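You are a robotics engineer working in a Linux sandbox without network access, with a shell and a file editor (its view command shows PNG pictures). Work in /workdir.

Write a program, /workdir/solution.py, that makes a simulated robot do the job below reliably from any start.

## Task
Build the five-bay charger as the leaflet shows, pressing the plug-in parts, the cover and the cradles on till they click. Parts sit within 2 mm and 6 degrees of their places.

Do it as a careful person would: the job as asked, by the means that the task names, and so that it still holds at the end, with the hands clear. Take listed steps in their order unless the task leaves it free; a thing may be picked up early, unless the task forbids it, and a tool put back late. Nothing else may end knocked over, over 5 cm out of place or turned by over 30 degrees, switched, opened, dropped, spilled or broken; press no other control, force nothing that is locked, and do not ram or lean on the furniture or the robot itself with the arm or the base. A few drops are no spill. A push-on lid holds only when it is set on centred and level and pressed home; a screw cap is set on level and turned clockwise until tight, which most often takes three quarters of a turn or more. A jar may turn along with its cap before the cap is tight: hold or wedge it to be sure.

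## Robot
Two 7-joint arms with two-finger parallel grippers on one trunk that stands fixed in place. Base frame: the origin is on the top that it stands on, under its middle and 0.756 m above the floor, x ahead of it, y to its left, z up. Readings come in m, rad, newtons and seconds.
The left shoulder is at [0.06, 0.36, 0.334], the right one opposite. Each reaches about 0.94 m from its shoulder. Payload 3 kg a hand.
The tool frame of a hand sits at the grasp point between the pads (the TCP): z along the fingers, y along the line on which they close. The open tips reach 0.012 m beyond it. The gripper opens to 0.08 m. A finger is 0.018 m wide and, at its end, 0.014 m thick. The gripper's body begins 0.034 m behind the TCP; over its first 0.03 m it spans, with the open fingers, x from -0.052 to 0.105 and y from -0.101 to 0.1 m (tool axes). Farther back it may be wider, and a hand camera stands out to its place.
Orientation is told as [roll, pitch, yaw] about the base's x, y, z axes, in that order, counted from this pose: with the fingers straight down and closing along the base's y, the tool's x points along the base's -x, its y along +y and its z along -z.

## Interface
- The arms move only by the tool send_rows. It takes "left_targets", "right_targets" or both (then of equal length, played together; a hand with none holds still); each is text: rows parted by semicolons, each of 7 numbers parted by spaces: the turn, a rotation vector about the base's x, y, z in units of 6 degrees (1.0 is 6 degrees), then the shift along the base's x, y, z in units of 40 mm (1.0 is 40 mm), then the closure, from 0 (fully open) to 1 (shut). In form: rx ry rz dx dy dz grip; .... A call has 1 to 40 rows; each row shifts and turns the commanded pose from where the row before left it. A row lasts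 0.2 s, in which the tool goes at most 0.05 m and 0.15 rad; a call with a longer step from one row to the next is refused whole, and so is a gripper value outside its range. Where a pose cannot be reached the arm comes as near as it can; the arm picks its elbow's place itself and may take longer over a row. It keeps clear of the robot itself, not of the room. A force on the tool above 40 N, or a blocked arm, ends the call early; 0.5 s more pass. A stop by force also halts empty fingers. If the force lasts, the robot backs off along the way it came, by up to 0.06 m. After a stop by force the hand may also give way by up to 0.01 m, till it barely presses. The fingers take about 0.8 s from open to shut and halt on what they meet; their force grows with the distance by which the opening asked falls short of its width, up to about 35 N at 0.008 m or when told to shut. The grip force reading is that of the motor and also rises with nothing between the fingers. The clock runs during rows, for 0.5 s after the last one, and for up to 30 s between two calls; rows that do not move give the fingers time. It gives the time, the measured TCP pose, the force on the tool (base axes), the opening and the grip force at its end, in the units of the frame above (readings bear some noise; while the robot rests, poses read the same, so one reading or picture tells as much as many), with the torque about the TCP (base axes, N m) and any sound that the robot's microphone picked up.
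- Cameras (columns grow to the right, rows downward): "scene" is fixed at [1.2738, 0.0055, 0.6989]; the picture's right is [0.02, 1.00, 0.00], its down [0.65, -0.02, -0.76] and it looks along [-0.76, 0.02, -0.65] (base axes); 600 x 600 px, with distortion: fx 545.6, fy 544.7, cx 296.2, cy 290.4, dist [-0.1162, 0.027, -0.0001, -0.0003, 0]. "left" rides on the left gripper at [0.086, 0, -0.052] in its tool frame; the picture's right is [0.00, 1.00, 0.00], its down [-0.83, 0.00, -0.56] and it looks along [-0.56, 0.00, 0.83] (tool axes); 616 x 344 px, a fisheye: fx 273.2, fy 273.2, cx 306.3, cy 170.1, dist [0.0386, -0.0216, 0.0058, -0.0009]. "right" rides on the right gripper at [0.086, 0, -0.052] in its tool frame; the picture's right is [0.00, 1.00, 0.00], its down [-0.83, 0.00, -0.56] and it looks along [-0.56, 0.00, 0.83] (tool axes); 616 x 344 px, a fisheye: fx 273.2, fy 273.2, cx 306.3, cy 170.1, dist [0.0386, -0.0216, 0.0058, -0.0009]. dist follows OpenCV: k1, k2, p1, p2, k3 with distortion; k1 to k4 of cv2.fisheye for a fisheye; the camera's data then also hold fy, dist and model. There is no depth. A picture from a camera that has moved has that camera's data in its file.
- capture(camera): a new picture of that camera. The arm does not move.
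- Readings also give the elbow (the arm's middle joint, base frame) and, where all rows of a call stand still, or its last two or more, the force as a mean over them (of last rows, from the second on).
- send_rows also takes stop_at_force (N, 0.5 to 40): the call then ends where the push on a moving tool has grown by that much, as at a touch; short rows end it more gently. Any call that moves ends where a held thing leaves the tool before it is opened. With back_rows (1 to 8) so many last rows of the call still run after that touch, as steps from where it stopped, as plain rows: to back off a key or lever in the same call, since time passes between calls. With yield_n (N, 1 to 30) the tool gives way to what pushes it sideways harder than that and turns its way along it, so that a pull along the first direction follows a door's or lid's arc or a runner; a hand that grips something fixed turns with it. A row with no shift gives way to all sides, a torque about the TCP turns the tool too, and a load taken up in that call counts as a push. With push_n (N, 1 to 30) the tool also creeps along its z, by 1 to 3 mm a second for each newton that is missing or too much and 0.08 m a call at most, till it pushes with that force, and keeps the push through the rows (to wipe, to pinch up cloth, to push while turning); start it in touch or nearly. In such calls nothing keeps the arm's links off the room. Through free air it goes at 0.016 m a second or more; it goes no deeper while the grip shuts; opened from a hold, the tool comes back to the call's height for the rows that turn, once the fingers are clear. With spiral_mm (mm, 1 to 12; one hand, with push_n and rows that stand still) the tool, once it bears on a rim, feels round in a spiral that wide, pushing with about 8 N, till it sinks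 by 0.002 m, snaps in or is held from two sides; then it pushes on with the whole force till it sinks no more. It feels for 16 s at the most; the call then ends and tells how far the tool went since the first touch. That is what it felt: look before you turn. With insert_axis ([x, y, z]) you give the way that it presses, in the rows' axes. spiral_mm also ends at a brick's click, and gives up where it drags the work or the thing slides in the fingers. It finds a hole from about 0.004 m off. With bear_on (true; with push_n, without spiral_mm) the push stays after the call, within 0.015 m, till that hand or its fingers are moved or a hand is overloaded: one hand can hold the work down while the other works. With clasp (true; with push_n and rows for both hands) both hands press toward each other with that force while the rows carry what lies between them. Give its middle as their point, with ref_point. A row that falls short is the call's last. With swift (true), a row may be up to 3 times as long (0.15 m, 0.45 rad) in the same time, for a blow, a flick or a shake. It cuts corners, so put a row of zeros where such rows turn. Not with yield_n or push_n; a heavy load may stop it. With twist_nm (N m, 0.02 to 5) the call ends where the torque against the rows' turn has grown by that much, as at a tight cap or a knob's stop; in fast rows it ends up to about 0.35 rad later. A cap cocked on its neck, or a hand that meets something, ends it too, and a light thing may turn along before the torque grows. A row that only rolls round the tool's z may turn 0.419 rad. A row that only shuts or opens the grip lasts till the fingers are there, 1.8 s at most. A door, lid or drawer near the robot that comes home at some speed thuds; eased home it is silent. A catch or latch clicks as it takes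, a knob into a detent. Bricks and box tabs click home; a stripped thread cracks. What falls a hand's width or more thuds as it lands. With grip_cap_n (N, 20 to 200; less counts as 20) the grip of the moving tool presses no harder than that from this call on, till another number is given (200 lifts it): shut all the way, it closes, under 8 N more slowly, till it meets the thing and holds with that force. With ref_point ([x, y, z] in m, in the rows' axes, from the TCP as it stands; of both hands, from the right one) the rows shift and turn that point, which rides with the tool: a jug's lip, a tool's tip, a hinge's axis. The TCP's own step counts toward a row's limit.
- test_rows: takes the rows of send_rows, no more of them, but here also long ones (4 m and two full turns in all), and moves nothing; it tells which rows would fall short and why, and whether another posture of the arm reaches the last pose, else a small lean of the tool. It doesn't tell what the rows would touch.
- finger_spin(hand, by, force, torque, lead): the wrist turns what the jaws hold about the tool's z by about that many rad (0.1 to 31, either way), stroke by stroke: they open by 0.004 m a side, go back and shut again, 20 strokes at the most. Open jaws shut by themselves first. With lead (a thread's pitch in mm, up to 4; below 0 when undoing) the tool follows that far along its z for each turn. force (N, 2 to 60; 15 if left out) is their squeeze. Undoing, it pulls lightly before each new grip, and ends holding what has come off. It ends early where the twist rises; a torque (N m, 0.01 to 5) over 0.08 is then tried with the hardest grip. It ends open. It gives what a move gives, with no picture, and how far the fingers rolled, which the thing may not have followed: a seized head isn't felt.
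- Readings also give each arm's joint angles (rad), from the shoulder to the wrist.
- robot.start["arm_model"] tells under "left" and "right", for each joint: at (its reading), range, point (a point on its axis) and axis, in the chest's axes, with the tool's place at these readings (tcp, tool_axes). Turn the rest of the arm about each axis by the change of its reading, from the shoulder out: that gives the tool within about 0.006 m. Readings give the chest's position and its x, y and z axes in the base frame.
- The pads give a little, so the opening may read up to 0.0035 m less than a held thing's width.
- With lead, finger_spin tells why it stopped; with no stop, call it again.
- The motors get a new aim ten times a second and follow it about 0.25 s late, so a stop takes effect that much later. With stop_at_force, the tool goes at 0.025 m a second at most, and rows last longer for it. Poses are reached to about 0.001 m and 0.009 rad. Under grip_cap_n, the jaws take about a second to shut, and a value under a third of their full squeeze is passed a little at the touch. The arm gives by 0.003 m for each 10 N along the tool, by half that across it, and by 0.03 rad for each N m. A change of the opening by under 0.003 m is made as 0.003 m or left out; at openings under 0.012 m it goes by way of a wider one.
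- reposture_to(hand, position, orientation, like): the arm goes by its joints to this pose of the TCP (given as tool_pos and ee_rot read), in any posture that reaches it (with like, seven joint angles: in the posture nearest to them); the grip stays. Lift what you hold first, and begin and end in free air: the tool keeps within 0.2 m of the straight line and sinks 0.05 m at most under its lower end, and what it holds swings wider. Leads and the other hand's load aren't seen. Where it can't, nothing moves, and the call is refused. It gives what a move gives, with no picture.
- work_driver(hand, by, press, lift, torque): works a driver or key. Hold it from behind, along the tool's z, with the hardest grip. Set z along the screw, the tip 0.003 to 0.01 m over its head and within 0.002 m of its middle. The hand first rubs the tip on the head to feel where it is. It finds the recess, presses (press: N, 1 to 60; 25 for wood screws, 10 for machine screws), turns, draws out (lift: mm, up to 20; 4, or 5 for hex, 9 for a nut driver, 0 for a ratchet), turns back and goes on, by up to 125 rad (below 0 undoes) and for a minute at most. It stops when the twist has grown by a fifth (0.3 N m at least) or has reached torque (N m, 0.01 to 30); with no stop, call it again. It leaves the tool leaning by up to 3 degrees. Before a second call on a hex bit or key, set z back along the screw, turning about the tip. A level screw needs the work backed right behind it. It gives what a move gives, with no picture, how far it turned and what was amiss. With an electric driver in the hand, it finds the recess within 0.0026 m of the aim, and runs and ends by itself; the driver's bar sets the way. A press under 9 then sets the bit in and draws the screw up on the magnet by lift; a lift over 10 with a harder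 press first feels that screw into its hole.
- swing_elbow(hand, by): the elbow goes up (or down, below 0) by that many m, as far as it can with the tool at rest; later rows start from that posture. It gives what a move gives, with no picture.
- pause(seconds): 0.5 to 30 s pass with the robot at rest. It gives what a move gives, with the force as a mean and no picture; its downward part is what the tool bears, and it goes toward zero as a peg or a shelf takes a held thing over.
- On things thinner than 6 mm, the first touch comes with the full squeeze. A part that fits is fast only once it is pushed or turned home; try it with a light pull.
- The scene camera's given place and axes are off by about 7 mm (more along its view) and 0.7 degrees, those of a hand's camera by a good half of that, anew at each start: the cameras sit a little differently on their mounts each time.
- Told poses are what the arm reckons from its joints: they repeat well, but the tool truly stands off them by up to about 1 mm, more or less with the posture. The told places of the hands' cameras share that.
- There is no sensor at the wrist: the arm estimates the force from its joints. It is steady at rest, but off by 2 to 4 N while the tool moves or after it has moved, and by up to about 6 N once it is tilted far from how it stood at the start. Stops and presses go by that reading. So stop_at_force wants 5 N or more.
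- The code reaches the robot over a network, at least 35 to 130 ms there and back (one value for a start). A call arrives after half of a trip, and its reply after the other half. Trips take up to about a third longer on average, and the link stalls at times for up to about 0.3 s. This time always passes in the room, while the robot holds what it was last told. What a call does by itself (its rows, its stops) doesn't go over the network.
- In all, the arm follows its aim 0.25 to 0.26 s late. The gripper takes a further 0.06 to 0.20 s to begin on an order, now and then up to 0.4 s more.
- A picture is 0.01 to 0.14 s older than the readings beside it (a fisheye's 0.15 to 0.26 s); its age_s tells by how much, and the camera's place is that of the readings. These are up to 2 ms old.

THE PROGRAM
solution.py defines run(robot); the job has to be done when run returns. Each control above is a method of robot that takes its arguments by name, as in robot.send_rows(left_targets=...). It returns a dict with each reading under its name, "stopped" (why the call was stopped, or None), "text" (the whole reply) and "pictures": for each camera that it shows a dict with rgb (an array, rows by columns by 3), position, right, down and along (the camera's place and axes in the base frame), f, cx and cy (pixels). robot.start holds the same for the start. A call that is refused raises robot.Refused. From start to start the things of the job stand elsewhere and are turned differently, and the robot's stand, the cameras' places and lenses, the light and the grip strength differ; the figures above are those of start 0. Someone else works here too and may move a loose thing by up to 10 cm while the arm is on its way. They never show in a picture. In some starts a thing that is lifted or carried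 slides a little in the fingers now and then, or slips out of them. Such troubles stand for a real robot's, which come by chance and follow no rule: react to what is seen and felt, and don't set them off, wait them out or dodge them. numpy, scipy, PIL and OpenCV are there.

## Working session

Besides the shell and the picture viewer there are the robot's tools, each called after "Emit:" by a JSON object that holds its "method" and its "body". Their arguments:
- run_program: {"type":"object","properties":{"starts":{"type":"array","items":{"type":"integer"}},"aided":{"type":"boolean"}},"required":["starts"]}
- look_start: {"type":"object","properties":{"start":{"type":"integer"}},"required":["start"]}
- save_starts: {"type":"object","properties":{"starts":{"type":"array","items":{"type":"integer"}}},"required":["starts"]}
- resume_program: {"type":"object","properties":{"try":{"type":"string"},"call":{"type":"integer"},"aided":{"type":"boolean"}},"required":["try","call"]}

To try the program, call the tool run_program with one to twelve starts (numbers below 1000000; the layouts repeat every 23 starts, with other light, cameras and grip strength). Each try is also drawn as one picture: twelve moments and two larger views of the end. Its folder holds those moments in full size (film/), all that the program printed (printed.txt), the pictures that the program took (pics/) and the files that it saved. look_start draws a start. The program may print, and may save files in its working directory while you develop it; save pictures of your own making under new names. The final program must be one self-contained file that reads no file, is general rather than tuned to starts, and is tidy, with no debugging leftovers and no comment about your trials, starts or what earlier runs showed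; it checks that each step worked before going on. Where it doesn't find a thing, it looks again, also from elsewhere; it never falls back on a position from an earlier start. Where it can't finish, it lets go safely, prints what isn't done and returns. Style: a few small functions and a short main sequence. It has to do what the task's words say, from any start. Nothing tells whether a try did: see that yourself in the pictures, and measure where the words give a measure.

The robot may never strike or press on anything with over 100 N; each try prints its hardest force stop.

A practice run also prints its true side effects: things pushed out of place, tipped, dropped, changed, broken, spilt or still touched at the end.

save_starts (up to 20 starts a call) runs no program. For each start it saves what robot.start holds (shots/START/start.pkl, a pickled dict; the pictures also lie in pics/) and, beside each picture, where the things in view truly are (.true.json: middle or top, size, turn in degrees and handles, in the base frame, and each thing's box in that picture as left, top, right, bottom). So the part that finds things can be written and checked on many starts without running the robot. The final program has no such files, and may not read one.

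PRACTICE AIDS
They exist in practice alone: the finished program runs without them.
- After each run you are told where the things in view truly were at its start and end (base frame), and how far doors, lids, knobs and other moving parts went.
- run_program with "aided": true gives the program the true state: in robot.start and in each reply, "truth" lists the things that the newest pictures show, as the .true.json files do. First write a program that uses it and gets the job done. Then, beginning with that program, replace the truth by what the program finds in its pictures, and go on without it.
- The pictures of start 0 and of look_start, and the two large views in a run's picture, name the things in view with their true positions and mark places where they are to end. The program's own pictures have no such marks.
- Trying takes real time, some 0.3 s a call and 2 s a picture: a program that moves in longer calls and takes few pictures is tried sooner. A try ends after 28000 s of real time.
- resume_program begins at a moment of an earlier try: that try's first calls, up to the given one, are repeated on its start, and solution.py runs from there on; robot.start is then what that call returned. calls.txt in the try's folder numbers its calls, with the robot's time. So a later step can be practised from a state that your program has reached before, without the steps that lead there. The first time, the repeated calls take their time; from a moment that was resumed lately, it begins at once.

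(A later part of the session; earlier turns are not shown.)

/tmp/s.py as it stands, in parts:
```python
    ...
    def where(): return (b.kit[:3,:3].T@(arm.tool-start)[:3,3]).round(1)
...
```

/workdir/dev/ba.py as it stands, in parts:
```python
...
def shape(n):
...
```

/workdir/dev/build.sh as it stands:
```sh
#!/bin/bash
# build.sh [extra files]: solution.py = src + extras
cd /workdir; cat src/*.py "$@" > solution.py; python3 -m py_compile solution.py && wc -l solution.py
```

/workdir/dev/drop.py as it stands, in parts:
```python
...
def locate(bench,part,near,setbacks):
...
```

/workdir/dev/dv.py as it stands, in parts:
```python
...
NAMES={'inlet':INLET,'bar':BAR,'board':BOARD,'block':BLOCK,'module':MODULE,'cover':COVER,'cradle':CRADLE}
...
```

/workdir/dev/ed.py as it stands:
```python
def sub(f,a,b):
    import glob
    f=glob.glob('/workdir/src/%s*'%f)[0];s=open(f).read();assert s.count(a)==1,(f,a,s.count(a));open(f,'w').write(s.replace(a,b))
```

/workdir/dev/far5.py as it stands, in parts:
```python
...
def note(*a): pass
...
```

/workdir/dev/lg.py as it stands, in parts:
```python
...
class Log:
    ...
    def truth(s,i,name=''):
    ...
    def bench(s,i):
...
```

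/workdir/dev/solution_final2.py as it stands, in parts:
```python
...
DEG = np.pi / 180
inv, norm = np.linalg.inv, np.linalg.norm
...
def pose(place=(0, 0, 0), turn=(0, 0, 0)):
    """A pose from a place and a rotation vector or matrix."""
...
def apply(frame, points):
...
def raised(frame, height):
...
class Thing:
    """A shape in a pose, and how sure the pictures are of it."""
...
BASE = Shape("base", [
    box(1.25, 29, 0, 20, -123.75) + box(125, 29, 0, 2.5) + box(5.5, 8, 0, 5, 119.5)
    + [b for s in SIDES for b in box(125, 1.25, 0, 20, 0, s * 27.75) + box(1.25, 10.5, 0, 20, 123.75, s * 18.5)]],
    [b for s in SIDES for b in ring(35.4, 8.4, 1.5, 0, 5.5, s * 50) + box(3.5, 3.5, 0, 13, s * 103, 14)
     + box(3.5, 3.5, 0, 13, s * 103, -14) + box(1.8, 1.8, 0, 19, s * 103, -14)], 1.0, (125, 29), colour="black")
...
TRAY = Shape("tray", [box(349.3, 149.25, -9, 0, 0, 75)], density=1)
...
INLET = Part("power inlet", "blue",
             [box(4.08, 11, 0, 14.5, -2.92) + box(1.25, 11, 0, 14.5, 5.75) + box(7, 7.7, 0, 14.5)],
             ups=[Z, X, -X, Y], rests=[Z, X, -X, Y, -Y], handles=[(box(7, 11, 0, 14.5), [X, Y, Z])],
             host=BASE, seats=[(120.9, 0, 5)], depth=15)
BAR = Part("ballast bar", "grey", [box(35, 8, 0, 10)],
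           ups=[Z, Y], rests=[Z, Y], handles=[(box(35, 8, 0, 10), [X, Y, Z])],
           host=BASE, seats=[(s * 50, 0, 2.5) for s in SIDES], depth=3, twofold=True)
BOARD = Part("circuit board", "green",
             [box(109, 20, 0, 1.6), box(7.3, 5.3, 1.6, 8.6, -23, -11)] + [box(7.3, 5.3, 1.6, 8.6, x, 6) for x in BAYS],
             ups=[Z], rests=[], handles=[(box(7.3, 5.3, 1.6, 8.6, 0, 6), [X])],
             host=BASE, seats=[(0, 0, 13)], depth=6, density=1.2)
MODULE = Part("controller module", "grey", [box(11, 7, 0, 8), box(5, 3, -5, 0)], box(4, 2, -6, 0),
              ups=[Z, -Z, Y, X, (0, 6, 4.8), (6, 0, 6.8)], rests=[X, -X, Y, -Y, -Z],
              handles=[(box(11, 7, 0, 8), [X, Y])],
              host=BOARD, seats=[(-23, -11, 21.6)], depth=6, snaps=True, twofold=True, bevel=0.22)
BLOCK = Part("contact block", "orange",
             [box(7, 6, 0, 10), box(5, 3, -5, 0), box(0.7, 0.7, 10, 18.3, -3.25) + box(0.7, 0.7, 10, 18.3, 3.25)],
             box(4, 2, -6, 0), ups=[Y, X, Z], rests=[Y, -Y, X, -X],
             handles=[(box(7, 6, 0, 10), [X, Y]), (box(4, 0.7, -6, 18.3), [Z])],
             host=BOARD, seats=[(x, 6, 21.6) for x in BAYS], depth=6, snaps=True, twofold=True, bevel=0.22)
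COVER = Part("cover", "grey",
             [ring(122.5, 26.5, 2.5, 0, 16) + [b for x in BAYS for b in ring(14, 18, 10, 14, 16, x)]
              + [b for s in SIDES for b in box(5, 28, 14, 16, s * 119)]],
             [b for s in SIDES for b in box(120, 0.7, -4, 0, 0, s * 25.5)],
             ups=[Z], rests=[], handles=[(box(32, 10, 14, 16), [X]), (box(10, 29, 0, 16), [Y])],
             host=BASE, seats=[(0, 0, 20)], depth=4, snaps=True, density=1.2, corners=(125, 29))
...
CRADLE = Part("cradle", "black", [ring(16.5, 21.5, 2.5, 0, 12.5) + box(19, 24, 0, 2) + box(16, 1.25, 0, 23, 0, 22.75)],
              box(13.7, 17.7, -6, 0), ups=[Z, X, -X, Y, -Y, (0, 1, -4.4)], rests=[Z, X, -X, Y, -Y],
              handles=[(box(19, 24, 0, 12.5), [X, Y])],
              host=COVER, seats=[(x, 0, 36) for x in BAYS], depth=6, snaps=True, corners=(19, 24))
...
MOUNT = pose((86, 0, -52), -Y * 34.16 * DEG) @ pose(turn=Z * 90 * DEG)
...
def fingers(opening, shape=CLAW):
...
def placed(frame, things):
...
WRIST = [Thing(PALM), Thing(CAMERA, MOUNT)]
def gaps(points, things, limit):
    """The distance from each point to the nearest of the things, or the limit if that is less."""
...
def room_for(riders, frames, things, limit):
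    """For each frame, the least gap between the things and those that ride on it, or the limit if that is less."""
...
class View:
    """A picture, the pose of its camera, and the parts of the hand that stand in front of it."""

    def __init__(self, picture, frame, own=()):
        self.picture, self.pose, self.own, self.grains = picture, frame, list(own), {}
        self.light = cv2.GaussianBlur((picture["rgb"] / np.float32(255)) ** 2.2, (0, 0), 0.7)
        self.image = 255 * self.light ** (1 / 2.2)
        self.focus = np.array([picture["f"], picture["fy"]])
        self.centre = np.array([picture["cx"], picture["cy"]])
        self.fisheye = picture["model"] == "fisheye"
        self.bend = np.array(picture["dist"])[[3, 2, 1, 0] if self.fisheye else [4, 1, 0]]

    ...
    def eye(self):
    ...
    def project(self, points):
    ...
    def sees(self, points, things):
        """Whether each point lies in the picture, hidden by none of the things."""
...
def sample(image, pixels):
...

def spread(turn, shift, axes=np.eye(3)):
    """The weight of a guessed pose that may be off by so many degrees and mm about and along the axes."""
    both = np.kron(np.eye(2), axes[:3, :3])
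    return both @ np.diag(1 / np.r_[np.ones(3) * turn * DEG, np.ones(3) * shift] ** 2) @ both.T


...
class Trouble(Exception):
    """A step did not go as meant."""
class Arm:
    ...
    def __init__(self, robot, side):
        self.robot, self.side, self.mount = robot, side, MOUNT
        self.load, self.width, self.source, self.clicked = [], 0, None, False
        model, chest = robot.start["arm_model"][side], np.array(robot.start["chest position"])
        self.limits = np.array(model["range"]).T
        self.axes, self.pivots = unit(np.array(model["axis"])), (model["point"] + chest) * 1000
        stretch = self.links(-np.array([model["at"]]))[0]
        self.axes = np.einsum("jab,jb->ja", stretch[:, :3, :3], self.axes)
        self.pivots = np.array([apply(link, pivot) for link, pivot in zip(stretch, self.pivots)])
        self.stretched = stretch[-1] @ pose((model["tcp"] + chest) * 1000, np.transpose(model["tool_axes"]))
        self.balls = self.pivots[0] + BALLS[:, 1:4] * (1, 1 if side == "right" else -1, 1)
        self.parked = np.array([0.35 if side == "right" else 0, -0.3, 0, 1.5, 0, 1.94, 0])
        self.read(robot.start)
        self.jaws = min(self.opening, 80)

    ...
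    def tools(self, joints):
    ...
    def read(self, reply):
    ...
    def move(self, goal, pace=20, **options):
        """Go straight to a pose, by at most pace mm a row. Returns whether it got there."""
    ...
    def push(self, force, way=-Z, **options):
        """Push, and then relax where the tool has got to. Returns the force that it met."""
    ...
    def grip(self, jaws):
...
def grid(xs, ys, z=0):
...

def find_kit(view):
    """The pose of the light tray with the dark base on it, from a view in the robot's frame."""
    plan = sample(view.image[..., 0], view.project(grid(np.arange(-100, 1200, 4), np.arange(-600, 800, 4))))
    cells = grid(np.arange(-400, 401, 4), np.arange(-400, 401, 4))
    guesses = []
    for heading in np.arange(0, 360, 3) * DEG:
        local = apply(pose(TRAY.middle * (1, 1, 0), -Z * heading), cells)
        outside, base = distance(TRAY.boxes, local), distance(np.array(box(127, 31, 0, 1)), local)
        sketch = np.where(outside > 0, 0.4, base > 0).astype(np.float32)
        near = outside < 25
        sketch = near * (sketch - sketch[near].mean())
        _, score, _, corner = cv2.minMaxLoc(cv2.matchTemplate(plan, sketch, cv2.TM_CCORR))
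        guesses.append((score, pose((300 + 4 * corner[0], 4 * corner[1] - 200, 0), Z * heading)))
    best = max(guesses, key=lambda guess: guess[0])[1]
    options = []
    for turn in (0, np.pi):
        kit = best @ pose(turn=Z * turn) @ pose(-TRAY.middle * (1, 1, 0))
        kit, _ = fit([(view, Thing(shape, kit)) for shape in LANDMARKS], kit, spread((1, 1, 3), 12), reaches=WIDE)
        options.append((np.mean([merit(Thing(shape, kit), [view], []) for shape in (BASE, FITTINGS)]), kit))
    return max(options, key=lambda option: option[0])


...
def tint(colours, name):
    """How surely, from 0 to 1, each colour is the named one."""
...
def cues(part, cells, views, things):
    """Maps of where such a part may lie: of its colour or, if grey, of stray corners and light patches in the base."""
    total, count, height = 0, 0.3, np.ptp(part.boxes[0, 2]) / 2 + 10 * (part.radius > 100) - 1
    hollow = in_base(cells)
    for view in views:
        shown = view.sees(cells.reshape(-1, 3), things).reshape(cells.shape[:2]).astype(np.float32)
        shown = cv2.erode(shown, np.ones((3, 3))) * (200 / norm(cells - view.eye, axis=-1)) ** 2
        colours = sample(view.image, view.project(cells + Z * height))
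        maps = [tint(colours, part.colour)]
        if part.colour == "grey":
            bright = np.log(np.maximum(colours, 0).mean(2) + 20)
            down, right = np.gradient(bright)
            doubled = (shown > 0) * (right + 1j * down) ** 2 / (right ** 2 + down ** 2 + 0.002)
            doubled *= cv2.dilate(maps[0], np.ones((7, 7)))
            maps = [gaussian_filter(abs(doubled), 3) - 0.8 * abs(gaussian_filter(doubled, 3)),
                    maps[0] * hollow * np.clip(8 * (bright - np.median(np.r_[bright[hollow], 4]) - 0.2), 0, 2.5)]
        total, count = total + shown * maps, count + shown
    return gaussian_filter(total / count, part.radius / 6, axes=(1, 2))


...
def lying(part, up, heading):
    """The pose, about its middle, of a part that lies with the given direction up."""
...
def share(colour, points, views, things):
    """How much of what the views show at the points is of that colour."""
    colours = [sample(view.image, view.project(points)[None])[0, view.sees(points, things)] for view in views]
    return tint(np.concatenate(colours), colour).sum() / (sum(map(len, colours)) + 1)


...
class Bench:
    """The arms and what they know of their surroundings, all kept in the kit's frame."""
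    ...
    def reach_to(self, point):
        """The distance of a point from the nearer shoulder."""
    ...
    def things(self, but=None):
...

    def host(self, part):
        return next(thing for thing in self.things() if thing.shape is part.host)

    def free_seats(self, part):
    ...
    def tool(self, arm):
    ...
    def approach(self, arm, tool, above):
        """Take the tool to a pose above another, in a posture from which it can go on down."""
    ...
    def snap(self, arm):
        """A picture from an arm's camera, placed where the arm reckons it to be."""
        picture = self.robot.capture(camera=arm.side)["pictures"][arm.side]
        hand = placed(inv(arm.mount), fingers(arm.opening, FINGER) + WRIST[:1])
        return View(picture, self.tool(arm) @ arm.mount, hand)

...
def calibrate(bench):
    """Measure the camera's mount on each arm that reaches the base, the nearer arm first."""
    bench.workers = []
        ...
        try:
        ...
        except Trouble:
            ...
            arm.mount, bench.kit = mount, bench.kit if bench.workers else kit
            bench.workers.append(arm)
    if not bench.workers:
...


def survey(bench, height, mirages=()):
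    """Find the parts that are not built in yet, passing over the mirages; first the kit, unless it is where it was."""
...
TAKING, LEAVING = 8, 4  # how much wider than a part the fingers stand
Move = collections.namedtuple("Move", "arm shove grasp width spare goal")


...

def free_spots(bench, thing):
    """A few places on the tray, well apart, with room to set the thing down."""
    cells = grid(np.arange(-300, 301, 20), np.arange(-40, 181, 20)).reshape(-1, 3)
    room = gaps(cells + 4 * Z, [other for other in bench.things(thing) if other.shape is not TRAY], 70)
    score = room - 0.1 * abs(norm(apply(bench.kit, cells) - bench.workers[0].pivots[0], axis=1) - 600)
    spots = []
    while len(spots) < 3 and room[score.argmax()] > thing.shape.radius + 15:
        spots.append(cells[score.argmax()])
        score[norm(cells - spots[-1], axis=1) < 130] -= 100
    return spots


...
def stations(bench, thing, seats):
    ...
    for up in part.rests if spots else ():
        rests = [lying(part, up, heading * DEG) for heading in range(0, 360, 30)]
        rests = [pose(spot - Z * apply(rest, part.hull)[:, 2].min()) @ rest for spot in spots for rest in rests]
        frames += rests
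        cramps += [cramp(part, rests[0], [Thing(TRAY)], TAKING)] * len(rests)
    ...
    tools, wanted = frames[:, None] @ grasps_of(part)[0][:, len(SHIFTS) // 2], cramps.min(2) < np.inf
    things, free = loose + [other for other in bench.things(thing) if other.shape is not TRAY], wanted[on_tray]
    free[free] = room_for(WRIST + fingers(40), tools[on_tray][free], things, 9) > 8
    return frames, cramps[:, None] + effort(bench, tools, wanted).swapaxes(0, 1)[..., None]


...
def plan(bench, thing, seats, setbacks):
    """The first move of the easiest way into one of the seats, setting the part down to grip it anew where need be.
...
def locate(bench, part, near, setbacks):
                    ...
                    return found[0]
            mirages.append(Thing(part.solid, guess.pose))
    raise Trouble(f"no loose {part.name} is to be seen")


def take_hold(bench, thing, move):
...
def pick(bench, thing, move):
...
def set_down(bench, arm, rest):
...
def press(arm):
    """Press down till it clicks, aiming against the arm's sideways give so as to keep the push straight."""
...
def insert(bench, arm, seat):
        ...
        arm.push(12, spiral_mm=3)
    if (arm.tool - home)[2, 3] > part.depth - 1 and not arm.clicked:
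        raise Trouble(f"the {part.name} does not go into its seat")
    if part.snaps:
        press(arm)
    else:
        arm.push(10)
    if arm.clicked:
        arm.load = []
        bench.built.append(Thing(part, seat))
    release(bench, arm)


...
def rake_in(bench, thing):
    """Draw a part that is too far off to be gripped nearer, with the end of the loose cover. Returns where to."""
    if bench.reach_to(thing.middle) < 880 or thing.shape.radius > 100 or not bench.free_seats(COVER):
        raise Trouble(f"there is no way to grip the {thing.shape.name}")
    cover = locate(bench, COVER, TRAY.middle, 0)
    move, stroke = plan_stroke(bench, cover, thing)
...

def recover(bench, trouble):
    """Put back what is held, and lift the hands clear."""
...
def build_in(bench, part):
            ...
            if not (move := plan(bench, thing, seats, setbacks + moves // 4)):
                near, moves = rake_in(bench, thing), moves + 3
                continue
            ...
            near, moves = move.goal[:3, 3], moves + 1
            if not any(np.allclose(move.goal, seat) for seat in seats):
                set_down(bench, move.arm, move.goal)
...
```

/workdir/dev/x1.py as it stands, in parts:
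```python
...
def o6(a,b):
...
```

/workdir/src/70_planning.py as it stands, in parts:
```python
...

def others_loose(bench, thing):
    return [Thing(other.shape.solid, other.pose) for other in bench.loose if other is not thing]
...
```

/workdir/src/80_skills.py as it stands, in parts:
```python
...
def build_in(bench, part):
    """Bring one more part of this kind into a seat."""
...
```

View /workdir/v/a.png

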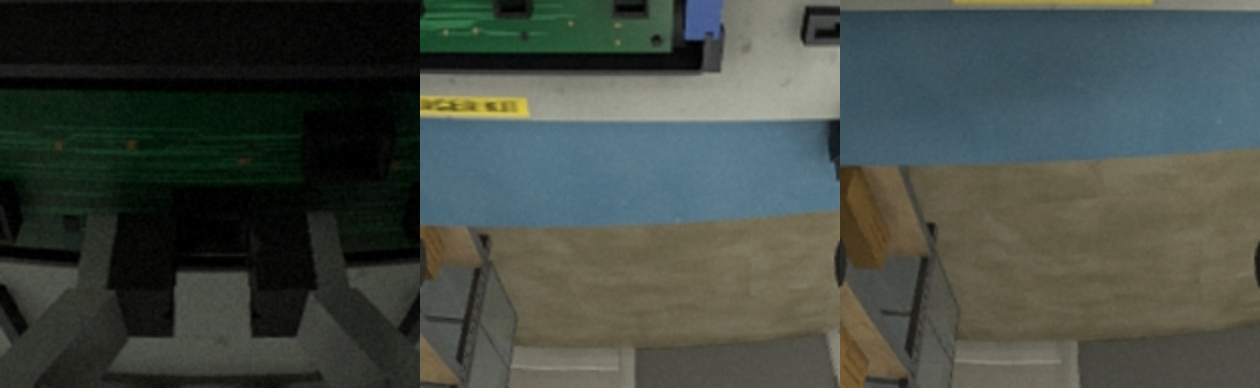

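```bash
cd /workdir && export OMP_NUM_THREADS=1 OPENBLAS_NUM_THREADS=1 && cp -r src src_bak9 && python3 - <<'E'
exec(open('dev/ed.py').read())
sub('30','''    """A picture, the pose of its camera, and the parts of the hand that stand in front of it."""

    def __init__(self, picture, frame, own=()):''','''    """A picture, the pose of its camera, the parts of the hand that stand in front of it, and its colours' gains."""

    def __init__(self, picture, frame, own=(), gains=1):''')
sub('30','''(picture["rgb"] / np.float32(255)) ** 2.2''','''(picture["rgb"] * np.float32(gains / 255)) ** 2.2''')
sub('30','''def spread(turn, shift''','''def colours_at(points, views, things):
    return np.concatenate([sample(view.image, view.project(points)[None])[0, view.sees(points, things)]
                           for view in views])


def spread(turn, shift''')
sub('55','''    colours = [sample(view.image, view.project(points)[None])[0, view.sees(points, things)] for view in views]
    return tint(np.concatenate(colours), colour).sum() / (sum(map(len, colours)) + 1)''','''    colours = colours_at(points, views, things)
    return tint(colours, colour).sum() / (len(colours) + 1)''')
sub('50','''def find_kit(view):''','''ON_TRAY = grid(np.arange(-300, 301, 20), np.arange(-40, 181, 20)).reshape(-1, 3)


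def white_balance(views, kit=np.eye(4)):
    """The gains that take out a camera's colour cast, by giving the tray its proper grey."""
    grey = np.array([150, 150, 139])
    return grey / np.median(np.r_[colours_at(apply(kit, ON_TRAY), views, [Thing(BASE, kit)]) + 1, [grey]], 0)


def find_kit(view):''')
sub('50','''    best = max(guesses, key=lambda guess: guess[0])[1]
    options = []
    for turn in (0, np.pi):
        kit = best @ pose(turn=Z * turn) @ pose(-TRAY.middle * (1, 1, 0))
''','''    best = max(guesses, key=lambda guess: guess[0])[1]
    kits, options = [best @ pose(turn=Z * turn) @ pose(-TRAY.middle * (1, 1, 0)) for turn in (0, np.pi)], []
    view = View(view.picture, view.pose, gains=white_balance([view], kits[0]))
    for kit in kits:
''')
sub('40','''self.robot, self.side, self.mount = robot, side, MOUNT''','''self.robot, self.side, self.mount, self.gains = robot, side, MOUNT, 1''')
sub('60','''self.tool(arm) @ arm.mount, hand)''','''self.tool(arm) @ arm.mount, hand, arm.gains)''')
sub('60','''            bench.workers.append(arm)''','''            arm.gains = arm.gains * white_balance(views)
            bench.workers.append(arm)''')
sub('55','''    return gaussian_filter(total / count, part.radius / 6, axes=(1, 2))''','''    patches, surroundings = (gaussian_filter(total / count, part.radius / n, axes=(1, 2)) for n in (6, 1))
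    return patches - 0.8 * surroundings''')
sub('70','''    cells = grid(np.arange(-300, 301, 20), np.arange(-40, 181, 20)).reshape(-1, 3)
    room = gaps(cells + 4 * Z, [other for other in bench.things(thing) if other.shape is not TRAY], 70)
    score = room - 0.1 * abs(norm(apply(bench.kit, cells) - bench.workers[0].pivots[0], axis=1) - 600)
    spots = []
    while len(spots) < 3 and room[score.argmax()] > thing.shape.radius + 15:
        spots.append(cells[score.argmax()])
        score[norm(cells - spots[-1], axis=1) < 130] -= 100
    return spots
''','''    room = gaps(ON_TRAY + 4 * Z, bench.clutter(thing), 70)
    score, spots = room - awkwardness(bench, ON_TRAY), []
    while len(spots) < 3 and room[score.argmax()] > thing.shape.radius + 15:
        spots.append(ON_TRAY[score.argmax()])
        score[norm(ON_TRAY - spots[-1], axis=1) < 130] -= 100
    return spots


def resting(part, up, spots):
    """The poses of a part that lies at the spots with the given direction up, turned every way."""
    rests = [lying(part, up, heading * DEG) for heading in range(0, 360, 30)]
    return [pose(spot - Z * apply(rests[0], part.hull)[:, 2].min()) @ rest for spot in spots for rest in rests]


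def sidings(bench, part, up):
    """The roomiest few poses on the tray for a part that is in the way, with the given direction up."""
    frames = np.array(resting(part, up, ON_TRAY))
    room = room_for([Thing(part.solid)], frames, bench.clutter(), 60)
    return [frames[n] for n in np.argsort(awkwardness(bench, frames[:, :3, 3]) - room) if room[n] > 4][:12]
''')
sub('70','''def free_spots(bench, thing):''','''def awkwardness(bench, spots):
    return 0.1 * abs(norm(apply(bench.kit, spots) - bench.workers[0].pivots[0], axis=1) - 600)


def free_spots(bench, thing):''')
sub('70','''        rests = [lying(part, up, heading * DEG) for heading in range(0, 360, 30)]
        rests = [pose(spot - Z * apply(rest, part.hull)[:, 2].min()) @ rest for spot in spots for rest in rests]
        frames += rests''','''        rests = resting(part, up, spots)
        frames += rests''')
sub('70','''    things, free = loose + [other for other in bench.things(thing) if other.shape is not TRAY], wanted[on_tray]
    free[free] = room_for(WRIST + fingers(40), tools[on_tray][free], things, 9) > 8''','''    free = wanted[on_tray]
    free[free] = room_for(WRIST + fingers(40), tools[on_tray][free], loose + bench.clutter(thing), 9) > 8''')
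sub('60','''    def host(self, part):''','''    def clutter(self, but=None):
        return [thing for thing in self.things(but) if thing.shape is not TRAY]

    def host(self, part):''')
sub('80','''    if (arm.tool - home)[2, 3] > part.depth - 1 and not arm.clicked:
        raise Trouble(f"the {part.name} does not go into its seat")
    if part.snaps:
        press(arm)
    else:
        arm.push(10)
        note("push", o6(home, arm.tool), arm.force)
    if arm.clicked:
        arm.load = []
        bench.built.append(Thing(part, seat))
''','''    if part.snaps and (arm.tool - home)[2, 3] < part.depth + 2:
        press(arm)
    elif not part.snaps:
        arm.push(10)
        note("push", o6(home, arm.tool), arm.force)
    if arm.clicked:
        arm.load = []
        bench.built.append(Thing(part, seat))
    elif (arm.tool - home)[2, 3] > part.depth - 1:
        raise Trouble(f"the {part.name} does not go into its seat")
''')
E
grep -h -B7 -A1 'TROUBLE.*does not go' runs/0[234]*/notes.txt | grep -E 'down|spiral|TROUBLE' | cut -c1-110 | tail -30
```

```text
[771] down [-0.09 -0.01 -0.01  0.69  0.1   9.64] [-1.3 -0.3  2.4] 
[773] spiral [-0.16  0.44  0.05  1.99  1.3   9.34] [-1.   0.3 -0.5]
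[773] TROUBLE the cradle does not go into its seat
[798] down [ 0.01  0.02 -0.03  1.01 -0.16  3.53] [0.4 0.7 1.3] 
[800] spiral [-0.1   0.15 -1.    1.61  1.04  3.73] [-0.5  0.9  1.8]
[800] TROUBLE the cover does not go into its seat
[418] down [-0.3  -0.34 -0.27  0.61  0.57 15.07] [0.  0.5 2.7] 
[420] spiral [ 0.13 -0.48 -0.88  1.31 -3.03 14.67] [ 0.1  2.7 -0.4]
[420] TROUBLE the power inlet does not go into its seat
[237] down [-0.35  0.06  0.01  0.83 -0.63 17.89] [-0.4 -0.2  0.7] 
[239] spiral [-0.9  -0.99  0.93 -0.17 -3.93 14.59] [-0.9  1.4  0.3]
[239] TROUBLE the power inlet does not go into its seat
[683] down [-0.15  0.    0.18  0.26  0.07  5.32] [-2.5  1.9  1.5] 
[685] spiral [-0.15  0.    0.18 -1.34  5.77  5.52] [-1.4  0.4  0.7]
[685] TROUBLE the cradle does not go into its seat
[245] down [-0.32 -0.06 -0.33  0.18 -0.75 17.22] [0.7 1.1 1.5] 
[247] spiral [-0.02 -0.11  0.95  3.08 -6.05 14.62] [-2.1  0.9  1.8]
[247] TROUBLE the power inlet does not go into its seat
[254] down [-0.25 -0.25 -0.14 -2.6  -1.4  17.35] [-2.9 -1.3  2. ] 
[256] spiral [-0.24 -0.34  1.98 -6.1   3.1  17.65] [-2.2 -0.4  2.1]
[256] TROUBLE the ballast bar does not go into its seat
```

```bash
cd /workdir && export OMP_NUM_THREADS=1 OPENBLAS_NUM_THREADS=1 && python3 - <<'E'
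exec(open('dev/ed.py').read())
sub('80','''    if part.snaps and (arm.tool - home)[2, 3] < part.depth + 2:
        press(arm)
    elif not part.snaps:
''','''    entered = arm.clicked or (arm.tool - home)[2, 3] < part.depth - 1
    if part.host is BOARD or entered and part.snaps:  # a plug may stick in the very mouth of its socket
        press(arm)
    elif entered:
''')
sub('80','''    if bench.reach_to(thing.middle) < 880 or thing.shape.radius > 100 or not bench.free_seats(COVER):
        raise Trouble(f"there is no way to grip the {thing.shape.name}")
''','')
sub('80','''def recover(bench, trouble):''','''def clear_away(bench, thing):
    """Put a loose thing aside or, if it is a cradle, turn it over low above the tray to empty it. Returns where."""
    part, near = thing.shape, thing.middle
    for attempt in range(4):
        thing = locate(bench, part, near, 0)
        goals = sidings(bench, part, -Z if part is CRADLE else thing.pose[2, :3])
        if not goals or not (move := plan(bench, thing, goals, attempt // 2)):
            break
        pick(bench, thing, move)
        near, there = move.goal[:3, 3], move.ends_in(goals)
        if there and part is CRADLE:
            bench.approach(move.arm, move.goal @ move.grasp, raised(move.goal @ move.grasp, 20))
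        set_down(bench, move.arm, move.arm.source if there and part is CRADLE else move.goal)
        if there:
            return near
    raise Trouble(f"a {part.name} is in the way")


def get_at(bench, thing):
    """Do something about a part that can't be gripped as it lies. Returns where to look for it then."""
    for other in bench.loose:
        if other is not thing and gaps(apply(thing.pose, thing.shape.hull), [other], 9).min() < 8:
            bench.loose.remove(thing)
            siding = clear_away(bench, other)
            return siding if other.shape is CRADLE else thing.middle
    if bench.reach_to(thing.middle) > 880 and thing.shape.radius < 100 and bench.free_seats(COVER):
        return rake_in(bench, thing)
    raise Trouble(f"there is no way to grip the {thing.shape.name}")


def recover(bench, trouble):''')
sub('80','''near, moves = rake_in(bench, thing), moves + 3''','''near, moves = get_at(bench, thing), moves + 3''')
sub('80','''if not any(np.allclose(move.goal, seat) for seat in seats):''','''if not move.ends_in(seats):''')
sub('70','''Move = collections.namedtuple("Move", "arm shove grasp width spare goal")
''','''

class Move(collections.namedtuple("Move", "arm shove grasp width spare goal")):
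    def ends_in(self, goals):
        return any(np.allclose(self.goal, goal) for goal in goals)
''')
E
cat dev/drop.py; cat dev/d3.py; python3 - <<'E'
import re
L=[l.split() for l in open('/workdir/runs/048_start6922/calls.txt')]
s=''.join({'send_rows':'s','reposture_to':'r','capture':'C'}.get(l[3],'?') for l in L);print(s[430:560]);print(L[429],L[559])
E
```

```text
_line_up=line_up;_RNG=[];_P={INLET:.4,BAR:.3,BOARD:.6,MODULE:.4,BLOCK:.25,COVER:.65,CRADLE:.3};_N=collections.Counter()
def line_up(bench,arm,goal,host,slacks):
    if not _RNG: _RNG.append(np.random.default_rng(int(abs(np.sum(bench.robot.start['left_tool_pos']))*1e4)))
    part,r=arm.load[0].shape,_RNG[0];key=len(bench.built)
    if len(slacks)>2 and _N[key]<2 and r.random()<_P[part]:
        _N[key]+=1;home=goal@inv(arm.load[0].pose)
        bench.approach(arm,home,raised(home,part.depth+15));arm.move(raised(arm.tool,r.uniform(20,40)))
        d=np.array([r.uniform(-30,30),r.uniform(-15,60 if part.radius>100 else 35),0]);note('DROP',part.name,d)
        arm.move(bench.kit@pose(d)@bench.tool(arm),stop_at_force=8)
        arm.grip(min(80,arm.width+15));arm.move(raised(arm.tool,30));arm.grip(0)
    return _line_up(bench,arm,goal,host,slacks)
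_locate=locate;_LOST=[0]
def locate(bench,part,near,setbacks):
    if _LOST[0]>1: raise Trouble('test cut short')
    try: return _locate(bench,part,near,setbacks)
    except Trouble: _LOST[0]+=1;raise
exec(open('/workdir/dev/lg.py').read())
SH.update(finger=FINGER,palm=PALM);verbose='-v' in sys.argv
_r=recognise;_c=cues
def cues(p,cells,*a):
    c=_c(p,cells,*a)
    if verbose: print(' cue',c.max().round(2),'at truth',c[:,norm((cells-T[1])[...,:2],axis=-1)<p.radius*.5].max().round(2))
    return c
def show(x): return '%.2f %s tilt %.0f'%(x.merit,x.middle.round(),np.arccos(np.clip(x.pose[2,2],-1,1))/DEG)
def recognise(part,spot,views,things,*a):
    t=time.time();r=_r(part,spot,views,things,*a)
    if verbose: print('  ',spot.round(),*a,show(r),round(time.time()-t,1))
    return r
for f in sorted(glob.glob('/tmp/drops/*')):
    if not any(a in f for a in sys.argv[1:]): continue
    name,T,at,n,vs,th=pickle.load(open(f,'rb'))
    vs=[View(p,f,[Thing(SH[n],q) for n,q in o]) for p,f,o in vs];th=[Thing(SH[n],f) for n,f in th]
    t=time.time();r=find_parts(NAMES[name],n,at[:2,None]+(-130,130),vs,th,.4)
    print(f[11:-4],T[1].round(),T[3],'OK' if any(norm(x.middle-T[1])<2.5 for x in r) else 'MISS',*map(show,r),'%.0fs'%(time.time()-t),flush=True)
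CsssrrrrCsCssssrsCrCrCsrrrrCsssrrrsCrCrCrCrCrCrCrCrCsrrrrCsssrCsCssssrsCrCrCsrrrrCsssrrrrCsCsssrrrsCrCrCsrCsssrrrCsCsCssrsrssrsCrC
['430', '678.4', 's', 'reposture_to'] ['560', '902.6', 's', 'capture']
```

```bash
cd /workdir && export OMP_NUM_THREADS=1 OPENBLAS_NUM_THREADS=1 && python3 - <<'E'
exec(open('dev/ed.py').read())
s=open('src/80_skills.py').read();a=s.index('def clear_away');b=s.index('def recover')
s=s[:a]+'''def clear_away(bench, part, near):
    """Put the loose part near a spot aside. A cradle is also turned over low above the tray, to empty it."""
    for attempt in range(4):
        thing = locate(bench, part, near, 0)
        goals = sidings(bench, part, -Z if part is CRADLE else thing.pose[2, :3])
        if not goals or not (move := plan(bench, thing, goals, attempt // 2)):
            break
        pick(bench, thing, move)
        near, goal = move.goal[:3, 3], move.goal
        if part is CRADLE and move.ends_in(goals):
            bench.approach(move.arm, goal @ move.grasp, raised(goal @ move.grasp, 20))
            goal = move.arm.source
        set_down(bench, move.arm, goal)
        if move.ends_in(goals):
            return
    raise Trouble(f"a {part.name} is in the way")


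def get_at(bench, thing):
    """Do something about a part that can't be gripped as it lies. Returns where to look for it then."""
    if bench.reach_to(thing.middle) > 880 and thing.shape.radius < 100 and bench.free_seats(COVER):
        return rake_in(bench, thing)
    for other in bench.loose:
        if other is not thing and gaps(apply(thing.pose, thing.shape.hull), [other], 13).min() < 12:
            clear_away(bench, other.shape, other.middle)
            return thing.middle
    raise Trouble(f"there is no way to grip the {thing.shape.name}")


'''+s[b:]
open('src/80_skills.py','w').write(s)
E
cat > dev/g1.py <<'E'

def tru(b,*names):
    T=[l[2]['truth'] for l in _LOG if l[2].get('truth')][-1];return [(t['name'].split()[-1],apply(inv(b.kit),np.array(t['centre'])*1000).round(),t['tilt']) for t in T if t['name'].split()[-1] in names]
_pick=pick;_TODO=[COVER,CRADLE]
def pick(b,thing,move):
    _pick(b,thing,move)
    if thing.shape is BLOCK and _TODO:
        kind=_TODO.pop(0);arm=move.arm;c=[t for t in b.loose if t.shape is kind and t.pose[2,2]>.9][0]
        at=apply(c.pose,(46*(kind is COVER),-2*(kind is CRADLE),34));tool=b.tool(arm);tool=pose(at-placed(tool,arm.load)[0].middle)@tool
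        b.approach(arm,tool,raised(tool,20));arm.move(b.kit@tool,4,stop_at_force=8);note('DROP',at)
        arm.grip(arm.width+15);arm.move(raised(arm.tool,30));arm.grip(0)
def run(robot):
    b=Bench(robot)
    b.built=[Thing(p,s) for p in (INLET,BAR,BOARD,MODULE,BLOCK) for s in p.seats if not(p is BLOCK and s[0,3]==-46)]
    survey(b,230);note('gains',[a.gains for a in b.arms]);build_in(b,BLOCK)
    build_in(b,COVER)
E
bash dev/build.sh dev/x1.py dev/g1.py dev/rec.py
```

```text
1746 solution.py
```

Emit:
{"method": "resume_program", "body": {"try": "048_start6922", "call": 705, "aided": true}}

```text
start 6922: the program crashed; ended at 3529 s after 1329 calls; force stops 0; side effects: none; picture: runs/050_start6922/film.png
truly, at the start (base frame, m): power inlet middle [0.283, 0.088, 0.012], turned -67.0 degrees; ballast bar middle [0.259, 0.125, 0.01], turned 45.0 degrees; ballast bar middle [0.667, 0.422, 0.01], turned 146.0 degrees; charger circuit board middle [0.53, 0.208, 0.017], turned 45.0 degrees; contact block middle [0.757, 0.272, 0.011], turned 126.0 degrees; contact block middle [0.794, 0.322, 0.011], turned 129.0 degrees; contact block middle [0.792, 0.366, 0.011], turned 134.0 degrees; contact block middle [0.847, 0.271, 0.003], turned -134.0 degrees; contact block middle [0.674, 0.317, 0.011], turned 143.0 degrees; controller module middle [0.719, 0.465, 0.012], turned -59.0 degrees; charger cover middle [0.471, 0.268, 0.018], turned 45.0 degrees; charger cradle middle [0.483, -0.001, 0.019], turned 45.0 degrees; charger cradle middle [0.316, -0.063, 0.019], turned -26.0 degrees; charger cradle middle [0.416, -0.139, 0.019], turned 28.0 degrees; charger cradle middle [0.418, 0.1, 0.019], turned -30.0 degrees; charger cradle middle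 [0.364, 0.022, 0.019], turned -146.0 degrees
truly, at the end (base frame, m): power inlet middle [0.682, 0.228, 0.017], turned 45.0 degrees; charger circuit board middle [0.596, 0.143, 0.022], turned 45.0 degrees; contact block middle [0.657, 0.212, 0.033], turned 45.0 degrees; contact block middle [0.624, 0.179, 0.033], turned -135.0 degrees; contact block middle [0.592, 0.147, 0.033], turned 45.0 degrees; contact block middle [0.526, 0.082, 0.033], turned -135.0 degrees; controller module middle [0.588, 0.119, 0.028], turned -135.0 degrees; charger cover middle [0.471, 0.268, 0.018], turned 45.0 degrees; charger cradle middle [0.255, 0.06, 0.029], turned 166.0 degrees; charger cradle middle [0.316, -0.063, 0.019], turned -26.0 degrees; charger cradle middle [0.416, -0.139, 0.019], turned 28.0 degrees; charger cradle middle [0.418, 0.1, 0.019], turned -30.0 degrees; charger cradle middle [0.364, 0.022, 0.019], turned -146.0 degrees; charger kit pallet middle [0.543, 0.195, 0.004], turned 45.0 degrees; charger base middle [0.595, 0.143, 0.015], turned 45.0 degrees; charger leaflet middle [0.348, 0.395, 0.128], turned 43.0 degrees
Setback: the contact block slipped out of the fingers.
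Setback: the contact block slipped out of the fingers.
Setback: no loose contact block is to be seen.
Setback: no loose contact block is to be seen.
Setback: no loose contact block is to be seen.
Setback: no loose contact block is to be seen.
Setback: no loose contact block is to be seen.
Setback: no loose contact block is to be seen.
Setback: no loose contact block is to be seen.
Traceback (most recent call last):
  File "solution.py", line 1745, in run
    try: _run(r)
         ~~~~^^^
  File "solution.py", line 1722, in run
    survey(b,230);note('gains',[a.gains for a in b.arms]);build_in(b,BLOCK)
                                                          ~~~~~~~~^^^^^^^^^
  File "solution.py", line 1643, in build_in
    raise Trouble(f"a {part.name} could not be built in")
<run_path>.Trouble: a contact block could not be built in
```

```bash
cd /workdir && bash dev/n.sh 050_start6922 0 420 170 | grep -v -E 'load|line|last look' | head -60; python3 - <<'E'
exec(open('/workdir/dev/lg.py').read())
G=Log('050');o=None
for k in G.V:
    t=[(x[1].round(-1).tolist(),x[3]//10) for x in G.truth(k,'block') if abs(x[1][1]-6)>5 or x[1][2]<20]
    if t and t!=o and k>20: print(k,t);o=t
    if t: last=k
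print(last)
E
```

```text
[18] cal left .7 [-0 0 0 -1.68 -.62 4.82] [0 0 0 -9.45 -2.5 3.2]
[33] cal right .81 [-.01 -.01 -0 .44 -2.1 8.41] [0 0 0 .34 1.21 -.3]
[66] gains [[.87, .91, .96], [.96, 1 , 1.02]]
[72] inspect block [-181.06 -30.61 13.87] 16 ([-181.2, -30.6, 13.8], .76
[78] inspect cradle [-180.64 -23.17 14.42] 16 ([-180.6, -23.3, 13.9], .68
[78] plan 12.95 left 38.0 [0 0 -7.] twist 0 tilt [30, 60, 50] [-289.59 186.01 23.2] [-0 -.98 .17]
[88] gripped 38.0 37.3 [.07 .16 -1.07] [0 -2.9 -1.4]
[99] set [-.16 .06 .17 .17 .9 .54] [-.1 -4.8 -2.]
[110] inspect cradle [-296.29 182.35 25.22] 16 ([-300.2, 180.4, 24.6], .64
[110] plan 6.45 left 38.0 [-3 0 -10.] twist 0 tilt [41, 50, 50] [220 180 23.] [0 0 -1.]
[120] gripped 38.0 38.0 [-.63 .55 .8] [-.4 -2.2 -.5]
[137] set [-.16 .05 .06 -.14 .01 .85] [-1 -2.7 1.]
[149] inspect block [-181.19 -30.62 13.84] 16
[155] inspect block [-181.19 -30.62 13.84] 130
[200] inspect block [38.85 19.51 20.72] 16 ([38.7, 19.7, 21.3], .64
[200] plan 24.34 left 24.3 [4.5 0 -11.] twist 0 tilt [9, 10, 10] [194.67 183.08 6.] [0 1 .]
[207] gripped 24.3 22.9 [-.03 .21 -.01] [1.2 -.4 1.7]
[208] TROUBLE the block slipped out of the fingers
[217] inspect block [38.45 22.77 .] 130 ([34.7, 20.7, 24.3], .63
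[223] inspect block [34.73 20.69 24.26] 16 ([34.6, 20.6, 24.2], .63
[223] plan 24.84 left 24.3 [6.5 0 -8.] twist 0 tilt [23, 10, 0] [196.32 175.02 7.94] [.98 .17 .]
[230] gripped 24.3 23.2 [.4 -.87 -.07] [.3 -2.4 .1]
[233] DROP [45.99 176.42 41.91]
[236] TROUBLE the block slipped out of the fingers
[243] inspect block [45.53 178.89 .] 130
[285] inspect block [45.53 178.89 .] 130
[393] TROUBLE no loose block is to be seen
[399] inspect block [45.53 178.89 .] 130
23 [([-180.0, -30.0, 10.0], 9)]
96 [([-290.0, 170.0, 40.0], 1)]
98 [([-290.0, 170.0, 20.0], 1)]
106 [([-290.0, 170.0, 10.0], 0)]
134 [([40.0, 20.0, 20.0], 9)]
213 [([30.0, 20.0, 20.0], 9)]
215 [([40.0, 20.0, 20.0], 9)]
228 [([30.0, 20.0, 20.0], 9)]
239 [([20.0, 190.0, 10.0], 9)]
259 [([30.0, 190.0, 10.0], 9)]
261 [([20.0, 190.0, 10.0], 9)]
265 [([30.0, 190.0, 10.0], 9)]
271 [([20.0, 190.0, 10.0], 9)]
307 [([30.0, 190.0, 10.0], 9)]
313 [([20.0, 190.0, 10.0], 9)]
343 [([30.0, 190.0, 10.0], 9)]
349 [([20.0, 190.0, 10.0], 9)]
379 [([30.0, 190.0, 10.0], 9)]
383 [([20.0, 190.0, 10.0], 9)]
385 [([30.0, 190.0, 10.0], 9)]
387 [([20.0, 190.0, 10.0], 9)]
415 [([30.0, 190.0, 10.0], 9)]
417 [([20.0, 190.0, 10.0], 9)]
463 [([30.0, 190.0, 10.0], 9)]
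465 [([20.0, 190.0, 10.0], 9)]
467 [([30.0, 190.0, 10.0], 9)]
469 [([20.0, 190.0, 10.0], 9)]
537 [([30.0, 190.0, 10.0], 9)]
541 [([20.0, 190.0, 10.0], 9)]
545 [([30.0, 190.0, 10.0], 9)]
547 [([20.0, 190.0, 10.0], 9)]
619 [([30.0, 190.0, 10.0], 9)]
623 [([20.0, 190.0, 10.0], 9)]
655 [([30.0, 190.0, 10.0], 9)]
659 [([20.0, 190.0, 10.0], 9)]
691 [([30.0, 190.0, 10.0], 9)]
697 [([20.0, 190.0, 10.0], 9)]
775 [([30.0, 190.0, 10.0], 9)]
779 [([20.0, 190.0, 10.0], 9)]
783 [([30.0, 190.0, 10.0], 9)]
785 [([20.0, 190.0, 10.0], 9)]
849 [([30.0, 190.0, 10.0], 9)]
853 [([20.0, 190.0, 10.0], 9)]
889 [([30.0, 190.0, 10.0], 9)]
893 [([20.0, 190.0, 10.0], 9)]
931 [([30.0, 190.0, 10.0], 9)]
933 [([20.0, 190.0, 10.0], 9)]
941 [([30.0, 190.0, 10.0], 9)]
943 [([20.0, 190.0, 10.0], 9)]
1003 [([30.0, 190.0, 10.0], 9)]
1005 [([20.0, 190.0, 10.0], 9)]
1039 [([30.0, 190.0, 10.0], 9)]
1041 [([20.0, 190.0, 10.0], 9)]
1045 [([30.0, 190.0, 10.0], 9)]
1047 [([20.0, 190.0, 10.0], 9)]
1087 [([30.0, 190.0, 10.0], 9)]
1093 [([20.0, 190.0, 10.0], 9)]
1159 [([30.0, 190.0, 10.0], 9)]
1165 [([20.0, 190.0, 10.0], 9)]
1169 [([30.0, 190.0, 10.0], 9)]
1171 [([20.0, 190.0, 10.0], 9)]
1201 [([30.0, 190.0, 10.0], 9)]
1203 [([20.0, 190.0, 10.0], 9)]
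1243 [([30.0, 190.0, 10.0], 9)]
1247 [([20.0, 190.0, 10.0], 9)]
1315 [([30.0, 190.0, 10.0], 9)]
1317 [([20.0, 190.0, 10.0], 9)]
1329
```

```bash
cd /workdir && export OMP_NUM_THREADS=1 OPENBLAS_NUM_THREADS=1 && python3 - <<'E'
exec(open('dev/ed.py').read())
s=open('src/70_planning.py').read();a=s.index('def sidings');b=s.index('def others_loose')
s=s[:a]+'''def sidings(bench, thing, up):
    """A few poses on the tray, near by and with room about them, for a thing that is in the way."""
    frames = np.array(resting(thing.shape, up, ON_TRAY))
    room, spots = room_for([Thing(thing.shape.solid)], frames, bench.clutter(), 50), frames[:, :3, 3]
    costs = awkwardness(bench, spots) + 0.3 * norm(spots - thing.middle, axis=1) - room
    return [frames[n] for n in np.argsort(costs) if room[n] > 4][:24]


'''+s[b:]
open('src/70_planning.py','w').write(s)
sub('80','goals = sidings(bench, part, ','goals = sidings(bench, thing, ')
sub('80','''            mirages.append(Thing(part.solid, guess.pose))
''','''            mirages.append(Thing(part.solid, guess.pose))
    if part.radius < 20 and bench.free_seats(COVER):  # it may have fallen through an opening of the loose cover
        clear_away(bench, COVER, near)
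''')
E
python3 -c "
exec(open('/workdir/dev/dv.py').read())
print([(p.name,round(p.radius)) for p in NAMES.values()])"
cat >> dev/g1.py <<'E'
_locate=locate;_LOST=[0]
def locate(bench,part,near,setbacks):
    if _LOST[0]>2: raise Trouble('test cut short')
    try: return _locate(bench,part,near,setbacks)
    except Trouble: _LOST[0]+=1;raise
E
bash dev/build.sh dev/x1.py dev/g1.py dev/rec.py
```

```text
[('power inlet', 15), ('ballast bar', 36), ('circuit board', 111), ('contact block', 15), ('controller module', 15), ('cover', 129), ('cradle', 34)]
1754 solution.py
```

Emit:
{"method": "resume_program", "body": {"try": "048_start6922", "call": 705, "aided": true}}

```text
start 6922: the program ran to its end; ended at 2002 s after 491 calls; force stops 0; side effects: none; picture: runs/051_start6922/film.png
truly, at the start (base frame, m): power inlet middle [0.283, 0.088, 0.012], turned -67.0 degrees; ballast bar middle [0.259, 0.125, 0.01], turned 45.0 degrees; ballast bar middle [0.667, 0.422, 0.01], turned 146.0 degrees; charger circuit board middle [0.53, 0.208, 0.017], turned 45.0 degrees; contact block middle [0.757, 0.272, 0.011], turned 126.0 degrees; contact block middle [0.794, 0.322, 0.011], turned 129.0 degrees; contact block middle [0.792, 0.366, 0.011], turned 134.0 degrees; contact block middle [0.847, 0.271, 0.003], turned -134.0 degrees; contact block middle [0.674, 0.317, 0.011], turned 143.0 degrees; controller module middle [0.719, 0.465, 0.012], turned -59.0 degrees; charger cover middle [0.471, 0.268, 0.018], turned 45.0 degrees; charger cradle middle [0.483, -0.001, 0.019], turned 45.0 degrees; charger cradle middle [0.316, -0.063, 0.019], turned -26.0 degrees; charger cradle middle [0.416, -0.139, 0.019], turned 28.0 degrees; charger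 cradle middle [0.418, 0.1, 0.019], turned -30.0 degrees; charger cradle middle [0.364, 0.022, 0.019], turned -146.0 degrees
truly, at the end (base frame, m): power inlet middle [0.681, 0.227, 0.017], turned 45.0 degrees; charger circuit board middle [0.595, 0.143, 0.022], turned 45.0 degrees; contact block middle [0.656, 0.212, 0.033], turned 45.0 degrees; contact block middle [0.624, 0.179, 0.033], turned -135.0 degrees; contact block middle [0.591, 0.147, 0.033], turned 45.0 degrees; contact block middle [0.558, 0.115, 0.033], turned -135.0 degrees; contact block middle [0.526, 0.082, 0.033], turned -135.0 degrees; controller module middle [0.587, 0.119, 0.028], turned -135.0 degrees; charger cover middle [0.595, 0.142, 0.031], turned 45.0 degrees; charger cradle middle [0.255, 0.059, 0.029], turned 164.0 degrees; charger cradle middle [0.316, -0.063, 0.019], turned -26.0 degrees; charger cradle middle [0.416, -0.139, 0.019], turned 28.0 degrees; charger cradle middle [0.452, -0.028, 0.029], turned -75.0 degrees; charger cradle middle [0.364, 0.022, 0.019], turned -146.0 degrees; charger kit pallet middle [0.543, 0.195, 0.004], turned 45.0 degrees; charger base middle [0.595, 0.142, 0.015], turned 45.0 degrees
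Setback: the contact block slipped out of the fingers.
Setback: the contact block slipped out of the fingers.
```

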